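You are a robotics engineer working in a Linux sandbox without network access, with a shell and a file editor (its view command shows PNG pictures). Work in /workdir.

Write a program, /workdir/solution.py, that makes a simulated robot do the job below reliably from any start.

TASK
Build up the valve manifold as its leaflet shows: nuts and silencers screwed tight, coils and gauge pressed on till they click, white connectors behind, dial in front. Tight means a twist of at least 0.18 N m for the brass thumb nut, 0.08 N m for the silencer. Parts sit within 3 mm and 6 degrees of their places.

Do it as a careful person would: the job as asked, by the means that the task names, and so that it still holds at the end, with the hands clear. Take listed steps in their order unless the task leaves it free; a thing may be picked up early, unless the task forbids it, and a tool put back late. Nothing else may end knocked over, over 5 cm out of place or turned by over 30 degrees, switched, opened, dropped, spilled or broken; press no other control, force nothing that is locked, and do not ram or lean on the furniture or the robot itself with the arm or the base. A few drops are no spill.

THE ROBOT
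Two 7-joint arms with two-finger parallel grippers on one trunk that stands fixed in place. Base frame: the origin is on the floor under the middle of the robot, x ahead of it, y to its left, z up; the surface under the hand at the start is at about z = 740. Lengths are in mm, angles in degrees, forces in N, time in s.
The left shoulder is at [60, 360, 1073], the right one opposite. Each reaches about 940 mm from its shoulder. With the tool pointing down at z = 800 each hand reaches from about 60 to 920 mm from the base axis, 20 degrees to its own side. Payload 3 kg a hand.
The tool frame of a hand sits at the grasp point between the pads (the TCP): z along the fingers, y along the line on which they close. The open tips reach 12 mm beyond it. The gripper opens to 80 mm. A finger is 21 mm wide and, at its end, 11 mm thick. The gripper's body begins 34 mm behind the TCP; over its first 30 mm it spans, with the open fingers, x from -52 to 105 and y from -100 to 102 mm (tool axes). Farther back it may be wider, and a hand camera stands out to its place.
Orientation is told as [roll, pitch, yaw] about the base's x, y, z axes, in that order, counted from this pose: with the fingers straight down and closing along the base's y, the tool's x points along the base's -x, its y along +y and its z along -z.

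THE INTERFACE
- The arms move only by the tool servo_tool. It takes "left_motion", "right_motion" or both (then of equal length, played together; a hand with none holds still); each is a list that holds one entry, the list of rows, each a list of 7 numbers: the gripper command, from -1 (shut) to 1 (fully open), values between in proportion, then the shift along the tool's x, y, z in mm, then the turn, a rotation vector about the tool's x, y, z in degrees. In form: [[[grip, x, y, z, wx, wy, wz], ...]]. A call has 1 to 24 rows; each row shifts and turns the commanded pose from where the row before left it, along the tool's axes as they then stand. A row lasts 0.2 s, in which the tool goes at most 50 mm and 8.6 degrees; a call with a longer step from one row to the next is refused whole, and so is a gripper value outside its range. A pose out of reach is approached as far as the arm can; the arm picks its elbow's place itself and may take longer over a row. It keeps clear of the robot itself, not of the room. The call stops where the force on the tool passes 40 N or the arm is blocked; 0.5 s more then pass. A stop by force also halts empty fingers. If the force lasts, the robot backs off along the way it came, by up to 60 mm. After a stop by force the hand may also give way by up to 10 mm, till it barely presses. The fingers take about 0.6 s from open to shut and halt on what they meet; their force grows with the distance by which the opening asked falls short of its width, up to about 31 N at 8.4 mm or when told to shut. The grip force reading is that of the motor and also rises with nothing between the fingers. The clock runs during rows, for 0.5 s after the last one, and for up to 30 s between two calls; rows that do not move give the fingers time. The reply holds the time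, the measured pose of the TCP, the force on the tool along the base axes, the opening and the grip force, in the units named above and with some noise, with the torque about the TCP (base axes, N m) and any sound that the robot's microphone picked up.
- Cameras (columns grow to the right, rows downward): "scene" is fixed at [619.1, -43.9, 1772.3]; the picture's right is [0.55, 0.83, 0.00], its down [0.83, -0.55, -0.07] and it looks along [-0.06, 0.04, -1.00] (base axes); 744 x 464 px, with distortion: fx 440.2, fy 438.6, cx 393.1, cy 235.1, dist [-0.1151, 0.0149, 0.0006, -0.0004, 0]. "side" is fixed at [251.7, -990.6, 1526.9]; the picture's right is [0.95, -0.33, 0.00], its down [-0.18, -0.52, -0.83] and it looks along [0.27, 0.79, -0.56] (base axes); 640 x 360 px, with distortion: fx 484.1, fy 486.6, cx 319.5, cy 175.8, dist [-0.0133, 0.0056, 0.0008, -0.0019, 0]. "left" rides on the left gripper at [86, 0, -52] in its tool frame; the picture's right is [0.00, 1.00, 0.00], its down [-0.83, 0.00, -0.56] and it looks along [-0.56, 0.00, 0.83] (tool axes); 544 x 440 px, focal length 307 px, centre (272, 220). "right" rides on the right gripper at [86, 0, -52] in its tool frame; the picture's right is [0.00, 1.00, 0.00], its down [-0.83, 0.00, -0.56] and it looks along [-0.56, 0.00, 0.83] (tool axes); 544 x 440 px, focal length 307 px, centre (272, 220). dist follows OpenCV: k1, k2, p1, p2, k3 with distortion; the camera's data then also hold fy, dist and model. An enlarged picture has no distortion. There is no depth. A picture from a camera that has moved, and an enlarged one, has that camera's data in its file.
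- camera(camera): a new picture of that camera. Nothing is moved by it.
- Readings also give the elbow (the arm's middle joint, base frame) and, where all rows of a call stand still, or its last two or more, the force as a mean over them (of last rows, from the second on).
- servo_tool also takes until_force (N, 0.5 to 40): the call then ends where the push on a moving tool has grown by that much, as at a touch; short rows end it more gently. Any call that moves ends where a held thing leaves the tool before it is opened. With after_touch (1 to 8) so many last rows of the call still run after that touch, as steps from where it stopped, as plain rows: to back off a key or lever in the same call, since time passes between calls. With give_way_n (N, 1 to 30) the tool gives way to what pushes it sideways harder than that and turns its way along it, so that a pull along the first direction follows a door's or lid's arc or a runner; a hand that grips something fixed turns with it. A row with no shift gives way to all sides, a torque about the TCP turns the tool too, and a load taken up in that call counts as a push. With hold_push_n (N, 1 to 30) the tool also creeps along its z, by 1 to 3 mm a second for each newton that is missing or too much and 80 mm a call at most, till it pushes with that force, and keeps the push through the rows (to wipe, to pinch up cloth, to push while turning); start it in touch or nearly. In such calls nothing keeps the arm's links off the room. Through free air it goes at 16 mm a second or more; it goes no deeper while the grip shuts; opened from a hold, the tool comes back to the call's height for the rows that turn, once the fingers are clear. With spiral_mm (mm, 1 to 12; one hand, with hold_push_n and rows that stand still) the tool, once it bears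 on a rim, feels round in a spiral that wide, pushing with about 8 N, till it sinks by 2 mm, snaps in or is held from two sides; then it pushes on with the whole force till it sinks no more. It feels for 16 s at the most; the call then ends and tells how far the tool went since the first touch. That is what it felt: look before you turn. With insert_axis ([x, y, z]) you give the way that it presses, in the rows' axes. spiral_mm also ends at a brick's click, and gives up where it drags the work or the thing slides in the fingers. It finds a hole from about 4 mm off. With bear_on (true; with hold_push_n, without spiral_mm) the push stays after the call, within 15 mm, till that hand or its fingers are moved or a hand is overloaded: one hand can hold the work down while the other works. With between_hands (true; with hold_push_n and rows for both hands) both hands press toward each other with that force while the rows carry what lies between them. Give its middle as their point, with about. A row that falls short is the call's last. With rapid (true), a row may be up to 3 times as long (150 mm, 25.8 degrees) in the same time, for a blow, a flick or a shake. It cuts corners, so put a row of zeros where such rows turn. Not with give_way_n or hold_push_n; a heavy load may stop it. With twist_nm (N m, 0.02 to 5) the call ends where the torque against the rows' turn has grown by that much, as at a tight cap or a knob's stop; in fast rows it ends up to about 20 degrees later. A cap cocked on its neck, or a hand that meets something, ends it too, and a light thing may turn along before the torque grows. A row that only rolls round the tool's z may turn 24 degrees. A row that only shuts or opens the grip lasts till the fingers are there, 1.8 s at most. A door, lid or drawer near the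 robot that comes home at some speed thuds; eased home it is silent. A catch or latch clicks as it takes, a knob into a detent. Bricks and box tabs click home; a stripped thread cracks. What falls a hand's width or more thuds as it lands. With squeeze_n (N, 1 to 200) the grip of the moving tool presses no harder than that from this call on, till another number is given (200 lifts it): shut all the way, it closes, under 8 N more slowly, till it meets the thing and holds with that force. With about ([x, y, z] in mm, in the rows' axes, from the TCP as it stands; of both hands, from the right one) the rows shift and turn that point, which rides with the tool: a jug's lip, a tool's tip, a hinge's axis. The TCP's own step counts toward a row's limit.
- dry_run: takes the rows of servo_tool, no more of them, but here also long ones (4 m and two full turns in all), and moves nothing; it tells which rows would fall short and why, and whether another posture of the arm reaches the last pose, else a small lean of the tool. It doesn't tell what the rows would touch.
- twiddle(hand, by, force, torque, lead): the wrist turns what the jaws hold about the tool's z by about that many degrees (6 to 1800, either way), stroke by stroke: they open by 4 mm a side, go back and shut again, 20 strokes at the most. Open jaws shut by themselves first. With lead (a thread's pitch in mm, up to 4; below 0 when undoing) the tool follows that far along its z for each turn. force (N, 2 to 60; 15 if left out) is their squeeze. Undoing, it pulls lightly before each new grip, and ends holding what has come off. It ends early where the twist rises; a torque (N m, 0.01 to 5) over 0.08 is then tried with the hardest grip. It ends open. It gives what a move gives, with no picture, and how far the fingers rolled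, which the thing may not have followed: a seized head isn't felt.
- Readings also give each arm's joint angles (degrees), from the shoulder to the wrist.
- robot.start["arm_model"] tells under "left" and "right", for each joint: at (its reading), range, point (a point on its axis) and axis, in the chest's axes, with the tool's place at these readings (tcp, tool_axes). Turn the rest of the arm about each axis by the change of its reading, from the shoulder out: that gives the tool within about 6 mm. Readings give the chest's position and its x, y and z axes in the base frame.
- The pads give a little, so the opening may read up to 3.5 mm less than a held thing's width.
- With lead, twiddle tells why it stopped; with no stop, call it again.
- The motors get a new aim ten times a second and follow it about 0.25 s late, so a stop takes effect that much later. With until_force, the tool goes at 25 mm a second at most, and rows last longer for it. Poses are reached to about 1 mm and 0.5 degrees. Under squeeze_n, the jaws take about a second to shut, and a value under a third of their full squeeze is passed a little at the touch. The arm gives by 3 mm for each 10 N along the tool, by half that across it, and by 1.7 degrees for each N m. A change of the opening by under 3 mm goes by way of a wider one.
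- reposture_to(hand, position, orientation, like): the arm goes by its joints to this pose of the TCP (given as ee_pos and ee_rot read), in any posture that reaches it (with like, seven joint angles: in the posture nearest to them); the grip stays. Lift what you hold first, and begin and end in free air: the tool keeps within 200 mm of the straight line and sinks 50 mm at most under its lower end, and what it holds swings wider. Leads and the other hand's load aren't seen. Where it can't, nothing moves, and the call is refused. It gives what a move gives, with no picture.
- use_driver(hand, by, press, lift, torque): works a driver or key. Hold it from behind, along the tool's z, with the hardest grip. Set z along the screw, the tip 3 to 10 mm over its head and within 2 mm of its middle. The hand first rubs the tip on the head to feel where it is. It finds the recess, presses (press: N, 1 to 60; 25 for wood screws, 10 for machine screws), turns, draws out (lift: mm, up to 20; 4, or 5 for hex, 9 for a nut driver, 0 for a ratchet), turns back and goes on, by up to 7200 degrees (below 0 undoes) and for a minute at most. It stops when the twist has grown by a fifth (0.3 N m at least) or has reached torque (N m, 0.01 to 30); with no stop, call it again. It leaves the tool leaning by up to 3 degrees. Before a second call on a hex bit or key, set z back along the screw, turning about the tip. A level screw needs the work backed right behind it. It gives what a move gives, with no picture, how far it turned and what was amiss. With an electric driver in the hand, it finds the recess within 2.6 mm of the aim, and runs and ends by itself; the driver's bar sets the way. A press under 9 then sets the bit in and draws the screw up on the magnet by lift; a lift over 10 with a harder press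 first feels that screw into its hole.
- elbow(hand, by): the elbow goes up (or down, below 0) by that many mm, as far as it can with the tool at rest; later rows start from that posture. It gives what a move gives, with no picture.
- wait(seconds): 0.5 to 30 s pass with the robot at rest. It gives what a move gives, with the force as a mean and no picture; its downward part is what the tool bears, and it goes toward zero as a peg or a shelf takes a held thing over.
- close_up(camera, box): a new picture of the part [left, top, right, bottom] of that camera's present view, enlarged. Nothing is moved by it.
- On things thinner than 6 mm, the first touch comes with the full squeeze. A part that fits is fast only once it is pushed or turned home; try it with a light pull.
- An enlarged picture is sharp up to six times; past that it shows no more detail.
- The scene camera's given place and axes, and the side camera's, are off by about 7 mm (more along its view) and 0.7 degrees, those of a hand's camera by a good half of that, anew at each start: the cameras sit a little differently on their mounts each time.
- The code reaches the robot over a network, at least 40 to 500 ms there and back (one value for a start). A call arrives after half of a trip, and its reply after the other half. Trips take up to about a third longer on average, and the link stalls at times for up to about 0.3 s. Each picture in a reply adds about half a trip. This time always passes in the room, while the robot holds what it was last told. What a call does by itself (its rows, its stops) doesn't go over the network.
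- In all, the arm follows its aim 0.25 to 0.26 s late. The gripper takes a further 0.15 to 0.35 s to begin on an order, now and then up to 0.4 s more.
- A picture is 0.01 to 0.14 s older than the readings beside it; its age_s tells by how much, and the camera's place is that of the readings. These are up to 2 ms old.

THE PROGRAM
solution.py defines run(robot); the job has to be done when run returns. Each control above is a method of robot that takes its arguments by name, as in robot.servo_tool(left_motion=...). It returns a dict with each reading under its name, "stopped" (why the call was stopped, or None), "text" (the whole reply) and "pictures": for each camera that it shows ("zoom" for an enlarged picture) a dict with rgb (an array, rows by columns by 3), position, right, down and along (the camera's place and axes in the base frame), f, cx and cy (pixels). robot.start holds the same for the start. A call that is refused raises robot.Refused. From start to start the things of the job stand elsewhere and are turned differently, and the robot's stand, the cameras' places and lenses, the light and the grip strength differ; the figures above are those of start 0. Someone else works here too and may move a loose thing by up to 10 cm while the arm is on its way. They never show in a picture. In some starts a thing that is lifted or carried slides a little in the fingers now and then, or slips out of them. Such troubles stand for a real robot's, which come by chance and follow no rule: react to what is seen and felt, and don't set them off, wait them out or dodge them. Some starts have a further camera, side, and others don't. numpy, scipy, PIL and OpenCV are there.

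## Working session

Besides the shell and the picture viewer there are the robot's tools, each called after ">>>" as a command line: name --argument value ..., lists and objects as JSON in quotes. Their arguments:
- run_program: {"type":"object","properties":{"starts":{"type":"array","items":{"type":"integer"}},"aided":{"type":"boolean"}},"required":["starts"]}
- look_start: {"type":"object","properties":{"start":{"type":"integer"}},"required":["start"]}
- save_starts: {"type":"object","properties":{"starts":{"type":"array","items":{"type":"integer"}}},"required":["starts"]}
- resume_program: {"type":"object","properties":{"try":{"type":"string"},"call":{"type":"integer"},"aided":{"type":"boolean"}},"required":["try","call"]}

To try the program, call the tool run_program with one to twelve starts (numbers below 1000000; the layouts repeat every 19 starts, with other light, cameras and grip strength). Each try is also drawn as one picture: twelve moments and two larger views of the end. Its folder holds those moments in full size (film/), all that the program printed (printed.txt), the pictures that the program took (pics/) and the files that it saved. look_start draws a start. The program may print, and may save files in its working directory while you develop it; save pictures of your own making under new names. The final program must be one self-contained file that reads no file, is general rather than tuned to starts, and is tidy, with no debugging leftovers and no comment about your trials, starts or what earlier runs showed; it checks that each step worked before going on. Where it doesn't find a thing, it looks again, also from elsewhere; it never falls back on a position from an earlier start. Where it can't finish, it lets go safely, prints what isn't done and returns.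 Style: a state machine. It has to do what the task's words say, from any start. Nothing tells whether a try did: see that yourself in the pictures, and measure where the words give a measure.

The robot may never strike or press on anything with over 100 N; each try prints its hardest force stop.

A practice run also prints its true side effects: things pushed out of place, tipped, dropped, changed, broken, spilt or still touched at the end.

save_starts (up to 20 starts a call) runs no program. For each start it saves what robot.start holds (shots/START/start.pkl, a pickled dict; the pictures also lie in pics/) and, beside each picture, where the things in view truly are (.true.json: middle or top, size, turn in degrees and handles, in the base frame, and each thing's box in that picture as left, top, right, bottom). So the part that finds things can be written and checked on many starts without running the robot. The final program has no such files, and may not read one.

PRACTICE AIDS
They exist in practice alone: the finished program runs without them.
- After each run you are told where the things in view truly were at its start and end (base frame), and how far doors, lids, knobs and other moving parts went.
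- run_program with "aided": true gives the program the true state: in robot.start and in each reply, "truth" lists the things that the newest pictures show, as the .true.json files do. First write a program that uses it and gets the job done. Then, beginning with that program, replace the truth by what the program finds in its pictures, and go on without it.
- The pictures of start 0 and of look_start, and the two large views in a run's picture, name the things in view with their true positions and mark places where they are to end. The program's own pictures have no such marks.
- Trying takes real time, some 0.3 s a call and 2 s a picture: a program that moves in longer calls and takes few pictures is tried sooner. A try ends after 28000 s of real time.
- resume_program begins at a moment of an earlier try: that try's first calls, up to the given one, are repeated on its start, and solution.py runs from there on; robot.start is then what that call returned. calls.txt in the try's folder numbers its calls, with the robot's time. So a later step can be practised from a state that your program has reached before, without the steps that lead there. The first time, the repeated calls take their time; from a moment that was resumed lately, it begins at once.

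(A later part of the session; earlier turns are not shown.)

```bash
cd /workdir; cat src/65_plan.py
```

```text
# ---------------------------------------------------------------- choosing grasps

BACK = 45.0
RELEASE = 3.6
MOST_LEAN = 56.0
PAD_POINTS = plane_grid(np.linspace(-9.6, 9.6, 13), np.arange(-2.75, TIP, 0.5)).reshape(-1, 3)[:, [0, 2, 1]]


def body_gap(hand, local):
    """How far points, given in the tool's axes, stay from the hand's body as it comes along its z."""
    local = local[local[:, 2] < -5]
    if not len(local):
        return 20.0
    aside = abs(local[:, None, :2] - BODY_BOXES[:, :2].mean(axis=2)) - np.ptp(BODY_BOXES[:, :2], axis=2) / 2
    boxes = np.maximum(aside.max(axis=2), local[:, 2:] - BODY_BOXES[:, 2, 1])
    offsets = local[:, None] - hand.balls
    offsets[..., 2] = np.maximum(offsets[..., 2], 0)
    return min(boxes.min(), np.linalg.norm(offsets, axis=2).min() - BALL_RADIUS)


def finger_gap(local, width, opening):
    """The same for the room that the fingers need to shut on that width; their tips may just touch."""
    x, y, z = abs(local[:, 0]), abs(local[:, 1]), local[:, 2]
    inside = np.maximum(x - PAD_HALF, width / 2 - y)
    tips = np.maximum(y - opening / 2 - THIN, 2 * (z - TIP + 1.3))
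    links = np.maximum(y - opening / 2 - THICK, z - KNUCKLE)
    return np.maximum(inside, np.minimum(tips, links)).min(initial=20.0)


def lean_of(pose):
    return angle_between(pose[:3, 2], -UP)


def hand_cost(scene, hand, pose, cloud, width, opening):
    """How awkward a pose is for a hand; infinite where it doesn't reach or would touch something."""
    back = pose @ shift(z=-BACK)
    if not hand.reaches(pose) or not hand.reaches(back):
        return math.inf
    body, fingers = apply(pose, BODY_POINTS), apply(pose, finger_points(opening))
    room = min(body[:, 2].min() - TABLE_Z, apply(pose, hand.balls)[:, 2].min() - BALL_RADIUS - TABLE_Z,
               leaflet_room(scene, hand, pose, body) - 3, scene.leaflet_gap(fingers) + 2.5,
               leaflet_room(scene, hand, back, apply(back, BODY_POINTS)) - 3)
    if room < 2 - scene.leeway or fingers[:, 2].min() < TABLE_Z - 0.6:
        return math.inf
    local = apply(inverse(pose), cloud)
    tight = finger_gap(local, width, opening)
    if tight < 0.3 - scene.leeway:
        return math.inf
    room = min(room, body_gap(hand, local))
    if room < 1 - scene.leeway:
        return math.inf
    _, yaw, middle = hand.lean_and_roll(pose)
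    low = body[body[:, 2] < TABLE_Z + 125]
    trespass = abs(apply(inverse(scene.manifold), low)[:, 1]).max(initial=0) - 340
    across = -hand.outward * pose[1, 3]
    shunned = sum(ramp(twist(pose, other), 30, 10) for other in scene.shunned if distance(pose, other) < 10)
    return (4 * ramp(tight, 3, 0.6) ** 2 + 1.5 * ramp(room, 8, 1) + max(0.6 - min(tight, room), 0)
            + (lean_of(pose) / 25) ** 2
            + 0.5 * (abs(yaw - middle - 45 * hand.outward) / 120) ** 2
            + 3 * ramp(trespass, 0, 100) + ramp(across, 0, 400) + 5 * shunned)


@dataclasses.dataclass
class Grasp:
    pose: np.ndarray        # of the tool, in the part's frame
    contact: np.ndarray     # the middle of where the pads touch, in the tool's frame
    width: float
    opening: float
    cost: float


# For each way to shut on a part: the direction in the part's frame, the width there,
# the points to aim at, and how far the fingertips may pass them.
ON_Y, ON_X = np.eye(4), turn(z=90)
BODY_HOLDS = [(ON_Y, 20, [(x, 0, 12) for x in (-4, 0, -10, 6, -17, 14)], (0, -3.5, 5, 9.5)),
              (ON_X, 56, [(0, y, 12) for y in (0, -5, 5)], (0, -3.5, 5, 9.5))]
HOLDS = {
    "gasket": [(ON_Y, 20, [(x, 0, 1) for x in (0, 6, 12, 18, 23)], (1, 2.5, 4.5)),
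               (ON_X, 56, [(0, y, 1) for y in (0, 2.5, 5, 7.5, 10)], (1, 2.5, 4.5))],
    "blue valve": BODY_HOLDS, "yellow valve": BODY_HOLDS, "red valve": BODY_HOLDS, "block": BODY_HOLDS,
    "bar": [(ON_X, 18, [(0, y, 4) for y in (0, 8, 16, 22, 30, 45, 60, 75, 88)], (3, 1))],
    "nut": [(ON_Y, 25.4, [(0, 0, 10)], (7.5, 4))],
    "coil": [(ON_Y, 22, [(x, 0, 12) for x in (0, -4, 4)], (0, -3.5, 5, 9.5)),
             (ON_X, 29.7, [(3.85, y, 12) for y in (0, -4, 4, -8, 8)], (1, -2, 6))],
    "silencer": [(ON_Y, 21.8, [(0, 0, z) for z in (22, 16)], (6, 1, 10)), (turn(x=90), 42, [(0, 0, 13)], (9, 6))],
    "gauge": [(ON_X, 20, [(0, 0, 30.3)], (4, -2, -8))]
    + [(turn(x=angle), 40, [(x, 0, 30.3) for x in (0, 3, -3, 6, -6)], (8, 4)) for angle in (0, -12, 12, -24, 24)],
}


@functools.cache
def grasps(kind):
    """All the grasps whose pads get a fair hold of the part."""
    shape, found = SHAPES[kind], []
    for closing, width, points, depths in HOLDS[kind]:
        family = []
        for point, depth, pitch in itertools.product(points, depths, np.arange(-180, 180, 7.5)):
            slant = math.radians((pitch + 45) % 90 - 45)
            ahead = (depth - PAD_HALF * abs(math.sin(slant))) / math.cos(slant) - TIP
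            pose = shift(*point) @ closing @ tool_down(0, pitch) @ shift(z=ahead)
            touched = [shape.gap(apply(pose, PAD_POINTS + (0, sign * (width / 2 - 0.7), 0))) < 0 for sign in (-1, 1)]
            pressed = PAD_POINTS[touched[0] & touched[1]]
            if len(pressed) > 3:
                family.append((pose, len(pressed), pressed.mean(axis=0)))
        most = np.percentile([count for _, count, _ in family], 90)
        for (pose, count, contact), flip in itertools.product(family, HALF_TURNS):
            view = View(Lens(), pose @ flip, width)
            lever = np.linalg.norm((apply(pose, contact) - shape.centre)[:2])
            cost = (4 * max(1 - count / most, 0) ** 2 + min((lever / 18) ** 2, lever / 14) + 0.9 * (width > 29)
                    + 2 * (not view.covers(view.project(shape.corners), 15).any()))
            if count > 0.1 * most:
                found += [Grasp(pose @ flip, apply(flip, contact), width, width + 2 * play, cost + extra)
                          for play, extra in ((5, 0), (2, 1))]
    return found


def free_yaws(scene, hands, part, position, width, opening):
    """The hand that can turn farthest while it points down at the part, and its first and last yaw."""
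    cloud, options = scene.cloud(position, part), []
    for hand in hands:
        yaws = hand.lean_and_roll(placed(DOWN, position))[2] + np.arange(140, -141, -10)
        costs = {yaw: hand_cost(scene, hand, placed(tool_down(yaw), position), cloud, width, opening) for yaw in yaws}
        for is_free, span in itertools.groupby(yaws, lambda yaw: costs[yaw] < math.inf):
            span = list(span)
            if is_free and len(span) > 3:
                options.append((len(span) + 3 * hand.outward * np.sign(position[1]), hand, span[0], span[-1]))
    if not options:
        raise Trouble(f"no room to work on the {part.kind}")
    return max(options, key=lambda option: option[0])[1:]


# ---------------------------------------------------------------- choosing what to move

FLAT_KINDS = ("gasket", "bar")
LIFTS = np.r_[0.5:6:0.5, 6:14:1.5, 16:50:4]


@dataclasses.dataclass
class Plan:
    """Which hand takes a part how, and to which seat."""

    hand: Hand
    part: Part
    grasp: Grasp
    start: np.ndarray       # the part's pose, and the same at the seat, turned to suit the grasp
    target: np.ndarray
    seat: Seat
    way_out: np.ndarray
    cost: float

    @property
    def pick(self):
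        return self.start @ self.grasp.pose


def lying_over(scene, shape, pose, *without):
    """The loose parts that a shape would meet if it were lifted straight up from that pose."""
    skin, found = apply(pose, shape.skin), []
    for other in scene.loose():
        if other not in without and np.linalg.norm((other.centre - skin.mean(0))[:2]) < shape.radius + other.shape.radius:
            local, upward = apply(inverse(other.pose), skin), other.pose[2, :3]
            below = local[(other.shape.gap(local) > -0.5) | (not without)]
            if sum((other.shape.gap(below + lift * upward) < -0.8).sum() > 2 for lift in LIFTS) > 0:
                found.append(other)
    return found


def way_out_of(scene, part):
    """The shortest sideways step after which nothing fixed is over the part, or None."""
    skin, loose = apply(part.pose, part.shape.skin), scene.loose() + [part]
    skin = skin[scene.gaps(skin, *loose) > -0.7]
    steps = [vec(0, 0, 0)]
    if not scene.floors(part.shape, part.pose):
        steps += [apply(turn(z=angle), (length, 0, 1.5)) for length in (6, 12) for angle in range(0, 360, 45)]
    for step in steps:
        stops = [step / 2, step] + [step + UP * lift for lift in LIFTS[3::3]]
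        if all(scene.gaps(skin + stop, *loose).min() > -0.8 for stop in stops):
            return step
    return None if len(steps) > 1 else steps[0]


def best_plan(scene, hands, part, seats, limit=30.0):
    """The least awkward way to bring the part to one of the seats, or None."""
    way_out, turns = way_out_of(scene, part), twins(part.kind)
    if way_out is None or not seats:
        return None
    choices = grasps(part.kind)
    axes = np.array([grasp.pose[:3, 2] for grasp in choices])
    near, own = scene.cloud(part.centre, part), apply(part.pose, part.shape.skin)
    clouds = [scene.cloud(seat.pose[:3, 3], part) for seat in seats]

    def lean_costs(pose):
        leans = np.degrees(np.arccos(np.max([-axes @ (pose @ twin)[2, :3] for twin in turns], axis=0).clip(-1, 1)))
        return np.where(leans < MOST_LEAN, (leans / 25) ** 2, math.inf)

    def pick_cost(hand, start, grasp):
        pose = start @ grasp.pose
        if lean_of(pose) > MOST_LEAN or body_gap(hand, apply(inverse(pose), own)) < 1:
            return math.inf
        return grasp.cost + hand_cost(scene, hand, pose, near, grasp.width, grasp.opening)

    end_bounds = np.transpose([seat.cost + lean_costs(seat.pose) for seat in seats])
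    bounds = lean_costs(part.pose) + end_bounds.min(axis=1) + [grasp.cost for grasp in choices]
    best = None
    for k, hand in itertools.product(np.argsort(bounds), hands):
        if bounds[k] > limit:
            break
        grasp = choices[k]
        cost, start = min(((pick_cost(hand, part.pose @ twin, grasp), part.pose @ twin) for twin in turns),
                          key=lambda option: option[0])
        lifted = shift(*(way_out + 15 * UP)) @ start @ grasp.pose
        if cost + end_bounds[k].min() > limit or hand_cost(scene, hand, lifted, near, grasp.width, grasp.width) == math.inf:
            continue
        for j, twin in itertools.product(np.argsort(end_bounds[k]), turns):
            if cost + end_bounds[k, j] > limit:
                break
            seat = seats[j]
            pose = shift(z=seat.drop) @ seat.pose @ twin @ grasp.pose
            total = cost + seat.cost + hand_cost(scene, hand, pose, clouds[j], grasp.width, grasp.width + RELEASE)
            if total < limit:
                best, limit = Plan(hand, part, grasp, start, seat.pose @ twin, seat, way_out, total), total - 0.05
    return best


def cheapest_plan(scene, hands, parts, seat, limit):
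    best = None
    for part in parts:
        best = best_plan(scene, hands, part, [seat], best.cost if best else limit) or best
    return best


def elbow_room(scene, part):
    """A function that tells how far points are from the other things, seen from above."""
    corner = scene.manifold @ shift(BENCH_FRONT - 10, -345, -MANIFOLD_HEIGHT)
    free = np.pad(np.ones((640, 380), np.uint8), 1)
    outlines = [apply(pose, solid.corners) for thing, pose in scene.things(part) for solid in thing.solids]
    for outline in outlines + [apply(scene.leaflet, LEAFLET.corners)]:
        corners = apply(inverse(corner), outline)[:, :2]
        cv2.fillConvexPoly(free, cv2.convexHull(corners.round().astype(np.int32)), 0)
    room = cv2.distanceTransform(free, cv2.DIST_L2, 3)
    return lambda points: sample(room, apply(inverse(corner), points)[..., :2])


def spare_seats(scene, part):
    """Seats for a part in each of its rests and headings, each at a roomy place of the table."""
    shape, room, seats = part.shape, elbow_room(scene, part), []
    places = apply(scene.manifold, plane_grid(np.arange(-70, 150, 8), np.arange(-290, 250, 8)).reshape(-1, 3))
    remote = np.linalg.norm(places - (part.centre + scene.manifold[:3, 3]) / 2, axis=1)
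    for (rank, rest), yaw in itertools.product(enumerate(shape.rests), range(0, 360, 45)):
        orientation = turn(z=yaw) @ turn(*swing(rest + 1e-6, UP))
        outline = apply(orientation, shape.skin[::5] - shape.centre)
        clearance = room(places[:, None] + outline).min(axis=1)
        best = (np.minimum(clearance, 45) - 0.03 * remote).argmax()
        if clearance[best] > 6:
            cost = 3 * (rank > 0) + 2 * ramp(clearance[best], 40, 6)
            pose = shape.resting(orientation, places[best])
            seats.append(Seat(part.kind, pose, entry=10, drop=4, caught=30, cost=cost, is_spare=True))
    return seats


def onward_cost(scene, hands, part, pose, seat):
    """How awkward it would be to take the part from that pose to its seat."""
    start, part.pose = part.pose, pose
    plan = best_plan(scene, hands, part, [seat], 11)
    part.pose = start
    return plan.cost if plan else math.inf


def stopovers(scene, hands, part, seat):
    """The spare seats from which the part could go on to its own."""
    costs = [(spare, onward_cost(scene, hands, part, spare.pose, seat)) for spare in spare_seats(scene, part)]
    return [dataclasses.replace(spare, cost=cost) for spare, cost in costs if cost < math.inf]


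@dataclasses.dataclass
class Slide:
    """Which hand sets its shut fingertips where on a part, and which way it draws the part."""

    hand: Hand
    part: Part
    pick: np.ndarray
    way: np.ndarray


def fingertip_travel(part):
    """How far the fingertips go for each mm that the part follows them; rubber clings to the table."""
    return 1.4 if part.kind == "gasket" else 1.0


def fingertip_poses(scene, hands, part):
    """Some hands and poses, least awkward first, that put shut fingertips on a part's body."""
    body = part.shape.solids[0]
    points, areas = body.patches(max(6, body.radius / 7))
    points = apply(part.pose, points[unit(areas) @ part.pose[2, :3] > 0.85])
    if not len(points):
        return []
    own = apply(part.pose, part.shape.hull)
    cloud = np.concatenate([scene.cloud(part.centre, part), own[own[:, 2] > points[:, 2].max() + 3]])
    offsets = np.linalg.norm(points - points.mean(axis=0), axis=1) / body.radius
    tips, found = np.array(list(itertools.product((-PAD_HALF, 0, PAD_HALF), (-THIN, 0, THIN), [TIP]))), []
    for lean in (0, 12, 25):
        for side, yaw in itertools.product(range(0, 360 if lean else 1, 45), range(0, 360, 30)):
            orientation = turn(*apply(turn(z=side), (lean, 0, 0))) @ tool_down(yaw)
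            corners = apply(orientation, tips)
            lowest = corners[corners[:, 2] < corners[:, 2].min() + 0.1].mean(axis=0)
            for k, hand in itertools.product(np.flatnonzero(offsets < 0.8)[::2], hands):
                pose = placed(orientation, points[k] - lowest)
                cost = hand_cost(scene, hand, pose, cloud, 0, 0) + 3 * offsets[k]
                found += [(cost, hand, pose)] * bool(cost < 15)
        if len(found) > 60:
            break
    return [(hand, pose) for _, hand, pose in sorted(found, key=lambda option: option[0])[:60]]


def free_ways(scene, part):
    """Level ways, roomiest end first, along which the part can slide to where it lies flat on the table."""
    skin, room, found = apply(part.pose, part.shape.skin[::2]), elbow_room(scene, part), []
    skin = skin[scene.gaps(skin + UP, part) > 0] + UP
    for angle in range(0, 360, 15):
        direction = apply(turn(z=angle), (1, 0, 0))
        for length in range(5, 150, 5):
            way = length * direction
            x, y, _ = apply(inverse(scene.manifold), part.centre + way)
            if x < BENCH_FRONT + 32 or abs(y) > 310 or scene.gaps(skin + way, part).min() < 0:
                break
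            clearance = room((skin + way)[None]).min()
            if length >= 15 and clearance > 1:
                found.append((min(clearance, 25) - length / 6, way))
    return [way for _, way in sorted(found, key=lambda option: -option[0])]


def best_slide(scene, hands, part, seat=None, ways=None):
    """How to slide a part to a roomier place, from which it could go on to the seat; or None."""
    if scene.floors(part.shape, part.pose):
        return None
    poses, options = fingertip_poses(scene, hands, part), []
    for way in free_ways(scene, part) if ways is None else ways:
        if len(options) >= (14 if seat else 1) or not poses:
            break
        if any(np.linalg.norm(way - other) < 16 for _, other, _ in options):
            continue
        step = unit(way) * min(np.linalg.norm(way), 45)
        stroke = step * fingertip_travel(part)
        cloud = scene.cloud(part.centre + stroke / 2, part)
        for hand, pose in poses:
            if all(hand_cost(scene, hand, shift(*share * stroke) @ pose, cloud, 0, 0) < 15 for share in (1, 0.67, 0.33)):
                flat = part.shape.resting(righted(part.shape, part.pose), part.centre + way)
                cost = onward_cost(scene, hands, part, flat, seat) if seat else 0
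                options.append((cost + np.linalg.norm(way) / 20 + len(options) / 4, way, Slide(hand, part, pose, step)))
                break
    cost, _, slide = min(options, key=lambda option: option[0], default=(math.inf, None, None))
    return slide if cost < math.inf else None


def next_plan(scene, hands, seat):
    """The next move toward filling a seat: a part straight to it, or else something set aside first."""
    parts, intruders = scene.loose(seat.kind), lying_over(scene, SHAPES[seat.kind], seat.pose)
    covers = {part: [other for other in intruders if other is not part]
              + lying_over(scene, part.shape, part.pose, part) for part in parts}
    ready = [part for part in parts if not covers[part]]

    def asides(part):
        yield best_plan(scene, hands, part, spare_seats(scene, part))
        yield best_slide(scene, hands, part)

    def slides():
        for part in ready:
            yield best_slide(scene, hands, part, seat)

    def plans():
        yield cheapest_plan(scene, hands, ready, seat, 11)
        for cover in itertools.chain(*covers.values()):
            yield from asides(cover)
        if seat.kind in FLAT_KINDS:
            yield from slides()
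        yield cheapest_plan(scene, hands, ready, seat, 15)
        for part in ready:
            yield best_plan(scene, hands, part, stopovers(scene, hands, part, seat), 20)
        if seat.kind not in FLAT_KINDS:
            yield from slides()
        yield cheapest_plan(scene, hands, parts, seat, 30)
        for part in parts:
            skin = apply(part.pose, part.shape.skin)
            gaps = {other: other.shape.gap(apply(inverse(other.pose), skin)).min() for other in scene.loose()}
            for other in sorted(gaps, key=gaps.get):
                if other is not part and gaps[other] < 35:
                    yield from asides(other)
        for part in parts:
            yield from asides(part)

    return next(filter(None, plans()), None)
```

```bash
cd /workdir; cat src/45_scene.py src/60_hand.py
```

```text
# ---------------------------------------------------------------- what is known about the bench

BENCH_FRONT = -112.0


@dataclasses.dataclass(eq=False)
class Part:
    kind: str
    pose: np.ndarray

    @property
    def shape(self):
        return SHAPES[self.kind]

    @property
    def centre(self):
        return apply(self.pose, self.shape.centre)


@dataclasses.dataclass(eq=False)
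class Seat:
    """A place for a part, and how the part goes in; the heights count from the place."""

    kind: str
    pose: np.ndarray
    entry: float            # the part is lowered by feel from here
    drop: float             # it may be let go from here
    caught: float           # under this it has gone in, and isn't stopped by a rim
    passes: tuple = ()      # the steps that fasten the part once it is in
    torque: float = 0.0     # N m at which a screwed part counts as tight
    cost: float = 0.0
    is_spare: bool = False
    passes_done: int = 0

    @property
    def passes_left(self):
        return self.passes[self.passes_done:]

    def height(self, pose):
        return pose[2, 3] - self.pose[2, 3]

    def holds(self, part):
        """Whether the part sits here, or waits here to be pressed or screwed home."""
        aside = np.linalg.norm(part.pose[:2, 3] - self.pose[:2, 3])
        highest = self.caught if self.passes_left else 2.2
        if part.kind != self.kind or aside > 2.2 or not -2.2 < self.height(part.pose) < highest:
            return False
        if self.torque:
            return angle_between(part.pose[:3, 2], UP) < (12 if self.passes_left else 5)
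        return min(twist(part.pose @ twin, self.pose) for twin in twins(self.kind)) < 4.5


def leaflet_seats(manifold):
    """The seats in the order in which the leaflet fills them.

    A nut screwed down alone would tip the bar up over the nearest valve, so the nuts take turns:
    one is run near to the bar, the other levels it, and then each is tightened.
    """
    def seats(kinds, places, *details):
        return [Seat(kind, manifold @ shift(*place), *details) for kind, place in zip(kinds, places)]

    return (seats(["gasket"] * 4, [(0, y, 0) for y in STATIONS], 11, 4, 6)
            + seats(["blue valve", "yellow valve", "block", "red valve"], [(0, y, 2) for y in STATIONS], 9, 2, 4.5)
            + seats(["bar"], [(STUD_X, 0, 26)], 22, 0, 3)
            + seats(["nut"], [(STUD_X, STUD_Y, 34)], 14, 6, 8.7, ("level", "tighten"), 0.18)
            + seats(["nut"], [(STUD_X, -STUD_Y, 34)], 14, 6, 8.7, ("near", "tighten"), 0.18)
            + seats(["coil"] * 3, [(ARMATURE_X, STATIONS[k], 26) for k in (0, 1, 3)], 21, 0, 9, ("press",))
            + seats(["gauge"], SOCKETS[:1], 16, 0, 5, ("press",))
            + seats(["silencer"] * 2, SOCKETS[1:], 12, 3, 6.5, ("tighten",), 0.08))


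def overlap(shape, pose, other, other_pose, grow):
    """The share of a shape's skin that lies within another shape grown by that much."""
    if np.linalg.norm(apply(pose, shape.centre) - apply(other_pose, other.centre)) > shape.radius + other.radius:
        return 0.0
    return float(np.mean(other.gap(apply(inverse(other_pose) @ pose, shape.skin[::3])) < grow))


def leaflet_pose(manifold, foot):
    return manifold @ shift(foot, 0, -MANIFOLD_HEIGHT) @ turn(y=LEAFLET_LEAN)


class Scene:
    """The fixed things and the parts, where they were last seen."""

    def __init__(self, manifold):
        self.manifold, self.seats = manifold, leaflet_seats(manifold)
        self.rack, self.leaflet = None, leaflet_pose(manifold, 200)
        self.parts, self.shunned = [], []
        self.leeway = 0.0   # how far a hand may be planned into things, to be tried by feel

    def occupant(self, seat):
        return next((part for part in self.parts if seat.holds(part)), None)

    def open_seats(self):
        return [seat for seat in self.seats if seat.passes_left or not self.occupant(seat)]

    def next_seat(self):
        seats = self.open_seats()
        if seats and seats[0].kind == "nut":
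            nuts = [seat for seat in seats if seat.kind == "nut"]
            return min(nuts, key=lambda seat: (bool(self.occupant(seat)), seat.passes_done, "near" not in seat.passes))
        return next(iter(seats), None)

    def loose(self, kind=None):
        return [part for part in self.parts
                if kind in (None, part.kind) and not any(seat.holds(part) for seat in self.seats)]

    def stands(self, shape):
        """The poses, other than on the table, in which a shape can stand upright."""
        poses = [seat.pose for seat in self.seats if SHAPES[seat.kind] is shape]
        if self.rack is not None and shape in (SHAPES["gauge"], SHAPES["silencer"]):
            poses += [self.rack @ shift(*hole) for hole in RACK_HOLES]
        return poses

    def floors(self, shape, pose):
        return {stand[2, 3] for stand in self.stands(shape) if distance(stand, pose) < 7}

    def things(self, *without):
        fixed = [(MANIFOLD, self.manifold)] + ([] if self.rack is None else [(RACK, self.rack)])
        return fixed + [(part.shape, part.pose) for part in self.parts if part not in without]

    def cloud(self, centre, *without):
        """Points on all the things that a hand at this place could meet."""
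        points = np.concatenate([apply(pose, shape.hull) for shape, pose in self.things(*without)])
        away = np.linalg.norm(points - centre, axis=1)
        return points[(away < np.where(points[:, 2] > TABLE_Z + 12, 170, 100)) & (points[:, 2] > TABLE_Z + 1)]

    def gaps(self, points, *without):
        """How far each point is from the nearest thing, as far as that is under 10 mm."""
        middle = points.mean(axis=0)
        spread = np.linalg.norm(points - middle, axis=1).max()
        gaps = [LEAFLET.gap(apply(inverse(self.leaflet), points))]
        for shape, pose in self.things(*without):
            local, centre = apply(inverse(pose), points), apply(inverse(pose), middle)
            gaps += [solid.gap(local) for solid in shape.solids if solid.gap(centre) < spread + 10]
        return np.min(gaps, axis=0)

    def is_free(self, shape, pose, limit=0.15):
        """Whether a shape in this pose is on the bench and takes room that nothing else has."""
        if apply(inverse(self.manifold) @ pose, shape.centre)[0] < BENCH_FRONT:
            return False
        stands = (MANIFOLD, RACK) if self.floors(shape, pose) else ()
        return all(overlap(shape, pose, other, other_pose, 0.6) < limit + 0.35 if other is shape
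                   else overlap(shape, pose, other, other_pose, -1.5) < limit
                   for other, other_pose in self.things() + [(LEAFLET, self.leaflet)] if other not in stands)

    def abroad(self, points):
        """From 0 to 1, how far points lie out among the neighbours' things."""
        y = apply(inverse(self.manifold), points)[..., 1]
        return ramp(y, -335, -400) + ramp(y, 260, 350)

    def plausibility(self, shape, pose):
        """From 0 to 1, how likely a shape is to lie like this."""
        skin = apply(pose, shape.skin)
        is_flat = (shape.rests @ pose[2, :3] > 0.996) & (skin[:, 2].min() < TABLE_Z + 1.5)
        gap = self.gaps(skin).min()
        support = 1.0 if is_flat[0] else 0.9 if is_flat.any() or gap < 2.5 else 0.75
        clash = ramp(gap, -1.5, -4) if pose[2, 2] < 0.99 else 0
        return support * (1 - 0.15 * self.abroad(pose[:3, 3])) * (1 - 0.3 * clash)

    def leaflet_gap(self, points):
        return LEAFLET.gap(apply(inverse(self.leaflet), points)).min()


# ---------------------------------------------------------------- hands

SAFE_Z = 845.0
TIP, PAD_HALF, WIDE_OPEN = 12.0, 10.5, 80.0
# A finger is thin from its tip to the knuckle, and thick behind that.
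THIN, THICK, KNUCKLE = 11.8, 22.4, -5.0
BODY_BOXES = np.array([[(-30, 30), (-102, 102), (-110, -33)], [(-52, -28), (-16, 16), (-82, -44)],
                       [(70, 108), (-16, 16), (-85, -47)], [(30, 75), (-8, 8), (-112, -66)],
                       [(-72, 72), (-72, 72), (-150, -112)], [(-50, 50), (-50, 50), (-300, -105)]], float)
BODY_BALLS, BALL_RADIUS = np.array([(0, -55, -72.0), (0, 55, -79.5)]), 50.0
BODY_POINTS = np.concatenate([box(*sides).skin(25) for sides in BODY_BOXES])
NO_LOAD = np.zeros((0, 3))
# The share of a hand's miss that is taken for drift of its aim; the rest is the joints' coarseness.
DRIFT_GAIN = 0.3


def finger_points(opening):
    half = opening / 2
    return np.array([(x, sign * y, z) for x in (-PAD_HALF, PAD_HALF) for sign in (-1, 1)
                     for y, z in ((half, TIP), (half + THIN, TIP), (half + THICK, KNUCKLE))])


class Hand:
    """One arm with its gripper and camera."""

    def __init__(self, robot, side):
        self.robot, self.side = robot, side
        self.outward = 1 if side == "left" else -1
        self.shoulder = np.array(robot.start["chest position"]) + robot.start["arm_model"][side]["point"][0]
        self.balls = BODY_BALLS * (1, self.outward, 1)
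        self.park = placed(tool_down(), (450, 400 * self.outward, 1000))
        self.lens, self.sounds, self.load = Lens(), "", NO_LOAD
        self.read(robot.start)
        self.aim, self.grip, self.first_joints = self.pose.copy(), WIDE_OPEN, self.joints

    def read(self, reply):
        self.pose = shift(*reply[self.side + "_ee_pos"])
        angles = Rotation.from_euler("xyz", reply[self.side + "_ee_rot"], degrees=True)
        self.pose[:3, :3] = angles.as_matrix() @ DOWN[:3, :3]
        self.opening = reply[self.side + "_gripper_width"]
        self.joints = [float(angle) for angle in reply[self.side + "_joint angles"]]
        self.torque = reply[self.side + "_wrist_torque"][2]
        self.stopped = reply.get("stopped")
        self.sounds += "".join(re.findall(r"^heard:.*", reply["text"], re.MULTILINE))

    def lean_and_roll(self, pose):
        """An orientation as a lean from straight down and a yaw, and the middle of the wrist's range of yaws."""
        lean = swing(-UP, pose[:3, 2])
        yaw = heading(-(turn(*-lean) @ pose)[:3, 0])
        middle = heading(pose[:3, 3] - self.shoulder) - 45 * self.outward
        return lean, (yaw - middle + 180) % 360 - 180 + middle, middle

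    def reaches(self, pose):
        _, yaw, middle = self.lean_and_roll(pose)
        wrist = apply(inverse(pose @ shift(z=-210)), self.shoulder)
        stretch = math.hypot(math.hypot(wrist[0], wrist[1]) - 88, wrist[2])
        return stretch < 708 and abs(yaw - middle) < 152

    def outline(self, pose):
        """Points on the hand, its open fingers and what it carries."""
        return apply(pose, np.concatenate([BODY_POINTS, finger_points(WIDE_OPEN), self.load]))

    def raised(self, pose):
        """The pose, lifted if need be till the hand and its load clear all the parts."""
        return shift(z=max(SAFE_Z - self.outline(pose)[:, 2].min(), 0)) @ pose

    def facing(self, point, away, orientation):
        """The pose in which the camera has the point in its middle, that far away."""
        camera = placed(orientation, 0) @ self.lens.mount
        return placed(orientation, point - away * camera[:3, 2] - camera[:3, 3])

    def path(self, poses, step, angle=7.5, ease=False):
        """Poses in short steps from the present aim through the given ones; with ease, the last grow shorter."""
        for start, end in zip([self.aim, *poses], poses):
            (lean0, yaw0, _), (lean1, yaw1, _) = self.lean_and_roll(start), self.lean_and_roll(end)
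            turning = np.linalg.norm(lean1 - lean0) + abs(yaw1 - yaw0)
            count = math.ceil(max(distance(start, end) / step, turning / angle, 0.5))
            shares = np.arange(1, count + 1.0)
            if ease and end is poses[-1]:
                shares = np.r_[shares[:-1], count - vec(0.45, 0.15, 0.03, 0)]
            for share in shares / count:
                yield placed(turn(*(lean0 + share * (lean1 - lean0))) @ tool_down(yaw0 + share * (yaw1 - yaw0)),
                             start[:3, 3] + share * (end - start)[:3, 3])

    def row(self, *change):
        return [float(value) for value in (2 * self.grip / WIDE_OPEN - 1, *(change or [0] * 6))]

    def rows(self, path):
        poses = [self.aim, *path]
        changes = [inverse(start) @ end for start, end in zip(poses, poses[1:])]
        return [self.row(*change[:3, 3], *rotation_vector(change)) for change in changes]

    def play(self, rows, **options):
        """Runs rows of any number; tells whether they were stopped."""
        for first in range(0, len(rows), 24):
            batch = rows[first:first + 24]
            self.read(self.robot.servo_tool(**{self.side + "_motion": [batch]}, **options))
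            for row in batch:
                self.aim = self.aim @ shift(*row[1:4]) @ turn(*row[4:])
            if self.stopped:
                self.aim = self.pose.copy()
                break
        return bool(self.stopped)

    def can_follow(self, poses):
        rows = self.rows(self.path(poses, 250, 70))
        return "short" not in self.robot.dry_run(**{self.side + "_motion": [rows]})["text"]

    def move(self, *poses, step=40.0):
        """Goes through these poses in free air and comes to rest at the last."""
        goal = poses[-1]
        if not self.play(self.rows(self.path(poses, step, ease=True)) + [self.row()] * 2):
            self.aim = blend(self.aim, self.pose, DRIFT_GAIN)
            self.settle(goal, 1.8)
        if self.stopped or distance(self.pose, goal) > 5 or twist(self.pose, goal) > 3:
            raise Trouble(f"the {self.side} hand did not get to {goal[:3, 3].round()}")

    def is_wound_up(self):
        """Whether the arm's free joints have crept toward their ends."""
        return max(abs(self.joints[0]), abs(self.joints[2])) > 115

    def reposture(self):
        """Takes the parked arm back to the posture that it began with."""
        self.read(self.robot.reposture_to(hand=self.side, position=self.park[:3, 3].tolist(),
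                                          orientation=[0, 0, 0], like=self.first_joints))
        self.aim = self.pose.copy()

    def settle(self, goal, tolerance=1.1):
        """Takes out what is left between the hand and a pose close by."""
        for _ in range(3):
            if self.stopped or max(distance(self.pose, goal), 2 * twist(self.pose, goal)) < tolerance:
                break
            self.aim = blend(self.aim, self.pose, 0.5)
            self.feel(goal, 8, 4)

    def feel(self, goal, force, step):
        """Creeps toward a pose; tells whether the hand met something on the way."""
        start, line = self.aim, (goal - self.aim)[:3, 3]
        if not self.play(self.rows(self.path([goal], step)) + [self.row()], until_force=force):
            self.aim = blend(self.aim, self.pose, DRIFT_GAIN)
        elif "row's line" in self.stopped:
            self.aim = blend(start, goal, np.clip((self.pose - start)[:3, 3] @ line / (line @ line + 1e-6), 0, 1))
        return bool(self.stopped)

    def rub(self, offsets, push):
        """Goes through level offsets from the present aim while pushing straight down."""
        path = [shift(*offset[:2]) @ self.aim for offset in offsets]
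        downward = [float(value) for value in -self.aim[2, :3]]
        if not self.play(self.rows(path), hold_push_n=push, insert_axis=downward):
            self.aim[2, 3] = self.pose[2, 3]

    def roll(self, angle, **options):
        """Turns about the tool's z, clockwise from behind; tells whether that was stopped."""
        count = math.ceil(abs(angle) / 20 + 1e-6)
        return self.play([self.row(0, 0, 0, 0, 0, angle / count)] * count, **options)

    def mean_torque(self):
        readings = []
        for _ in range(4):
            self.play([self.row()] * 2)
            readings.append(self.torque)
        return np.mean(readings)

    def set_grip(self, opening, **options):
        self.grip = min(opening, WIDE_OPEN)
        self.play([self.row()] * 3, **options)

    def holds(self, width):
        return width - 3.5 < self.opening < width + 1.5

    def look(self, point=None, span=None):
        """A picture; with a point, enlarged so that it shows span mm around it."""
        if point is None:
            picture = self.robot.camera(camera=self.side)["pictures"][self.side]
        else:
            local = apply(inverse(self.pose @ self.lens.mount), point)
            size = PICTURE_SIZE * np.clip(span * FOCAL / local[2] / PICTURE_SIZE[1], 1 / 6, 0.98)
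            corner = np.clip((PICTURE_SIZE - size) / 2 + FOCAL * local[:2] / local[2], 0, PICTURE_SIZE - size)
            edges = [int(value) for value in (*corner, *(corner + size))]
            picture = self.robot.close_up(camera=self.side, box=edges)["pictures"]["zoom"]
        axes = np.stack([picture[name] for name in ("right", "down", "along")], axis=1)
        tool = np.eye(4)
        tool[:3, :3] = Rotation.from_matrix(axes @ CAMERA_IN_TOOL[:3, :3].T).as_matrix()
        tool[:3, 3] = picture["position"] - apply(tool, CAMERA_IN_TOOL[:3, 3])
        return View(self.lens, tool, self.opening, picture)


# ---------------------------------------------------------------- routes and viewpoints

def leaflet_room(scene, hand, pose, points):
    return min(scene.leaflet_gap(points), scene.leaflet_gap(apply(pose, hand.balls)) - BALL_RADIUS)


def is_clear(scene, hand, pose, margin):
    """Whether the hand reaches a pose, above the parts and off the leaflet."""
    points = hand.outline(pose)
    return hand.reaches(pose) and points[:, 2].min() > SAFE_Z - 8 and leaflet_room(scene, hand, pose, points) > margin


def route(scene, hand, goal):
    """Waypoints from one raised pose to another."""
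    ends = [leaflet_room(scene, hand, pose, hand.outline(pose)) for pose in (hand.aim, goal)]
    margin = min(20, min(ends) - 1)
    for back, rise in ((0, 0), (0, 30), (45, 0), (45, 40), (100, 50), (170, 80)):
        detour = shift(-back, 0, rise)
        way = [detour @ hand.aim, detour @ goal, goal] if back or rise else [goal]
        if all(is_clear(scene, hand, pose, margin) for pose in list(hand.path(way, 30, 12))[1:-1]):
            return way
    raise Trouble(f"no way for the {hand.side} hand to {goal[:3, 3].round()}")


def viewpoint(scene, hand, points, others, taken, away):
    """A pose from which the hand's camera sees most of the points, and otherwise than from the poses taken."""
    centre, options = points.mean(axis=0), []
    sights = [(pose @ hand.lens.mount)[:3, 3] - centre for pose in taken]
    near_yaw = hand.lean_and_roll(taken[0] if taken else hand.aim)[1]
    for yaw, pitch in itertools.product(range(-150, 151, 30), (-22, 0, 22)):
        pose = hand.raised(hand.facing(centre, away, tool_down(yaw, pitch)))
        if is_clear(scene, hand, pose, 20):
            view = View(hand.lens, pose, WIDE_OPEN)
            apart = min((angle_between(view.camera[:3, 3] - centre, sight) for sight in sights), default=90)
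            turning = abs(hand.lean_and_roll(pose)[1] - near_yaw)
            options.append((2.5 * ramp(apart, 38, 10) - 3 * in_sight(view, points, others).mean()
                            + turning / 250 + abs(pitch) / 100 + RANDOM.uniform(0, 0.15), pose))
    if not options:
        raise Trouble(f"the {hand.side} hand can't look at {centre.round()}")
    return min(options, key=lambda option: option[0])[1]
```

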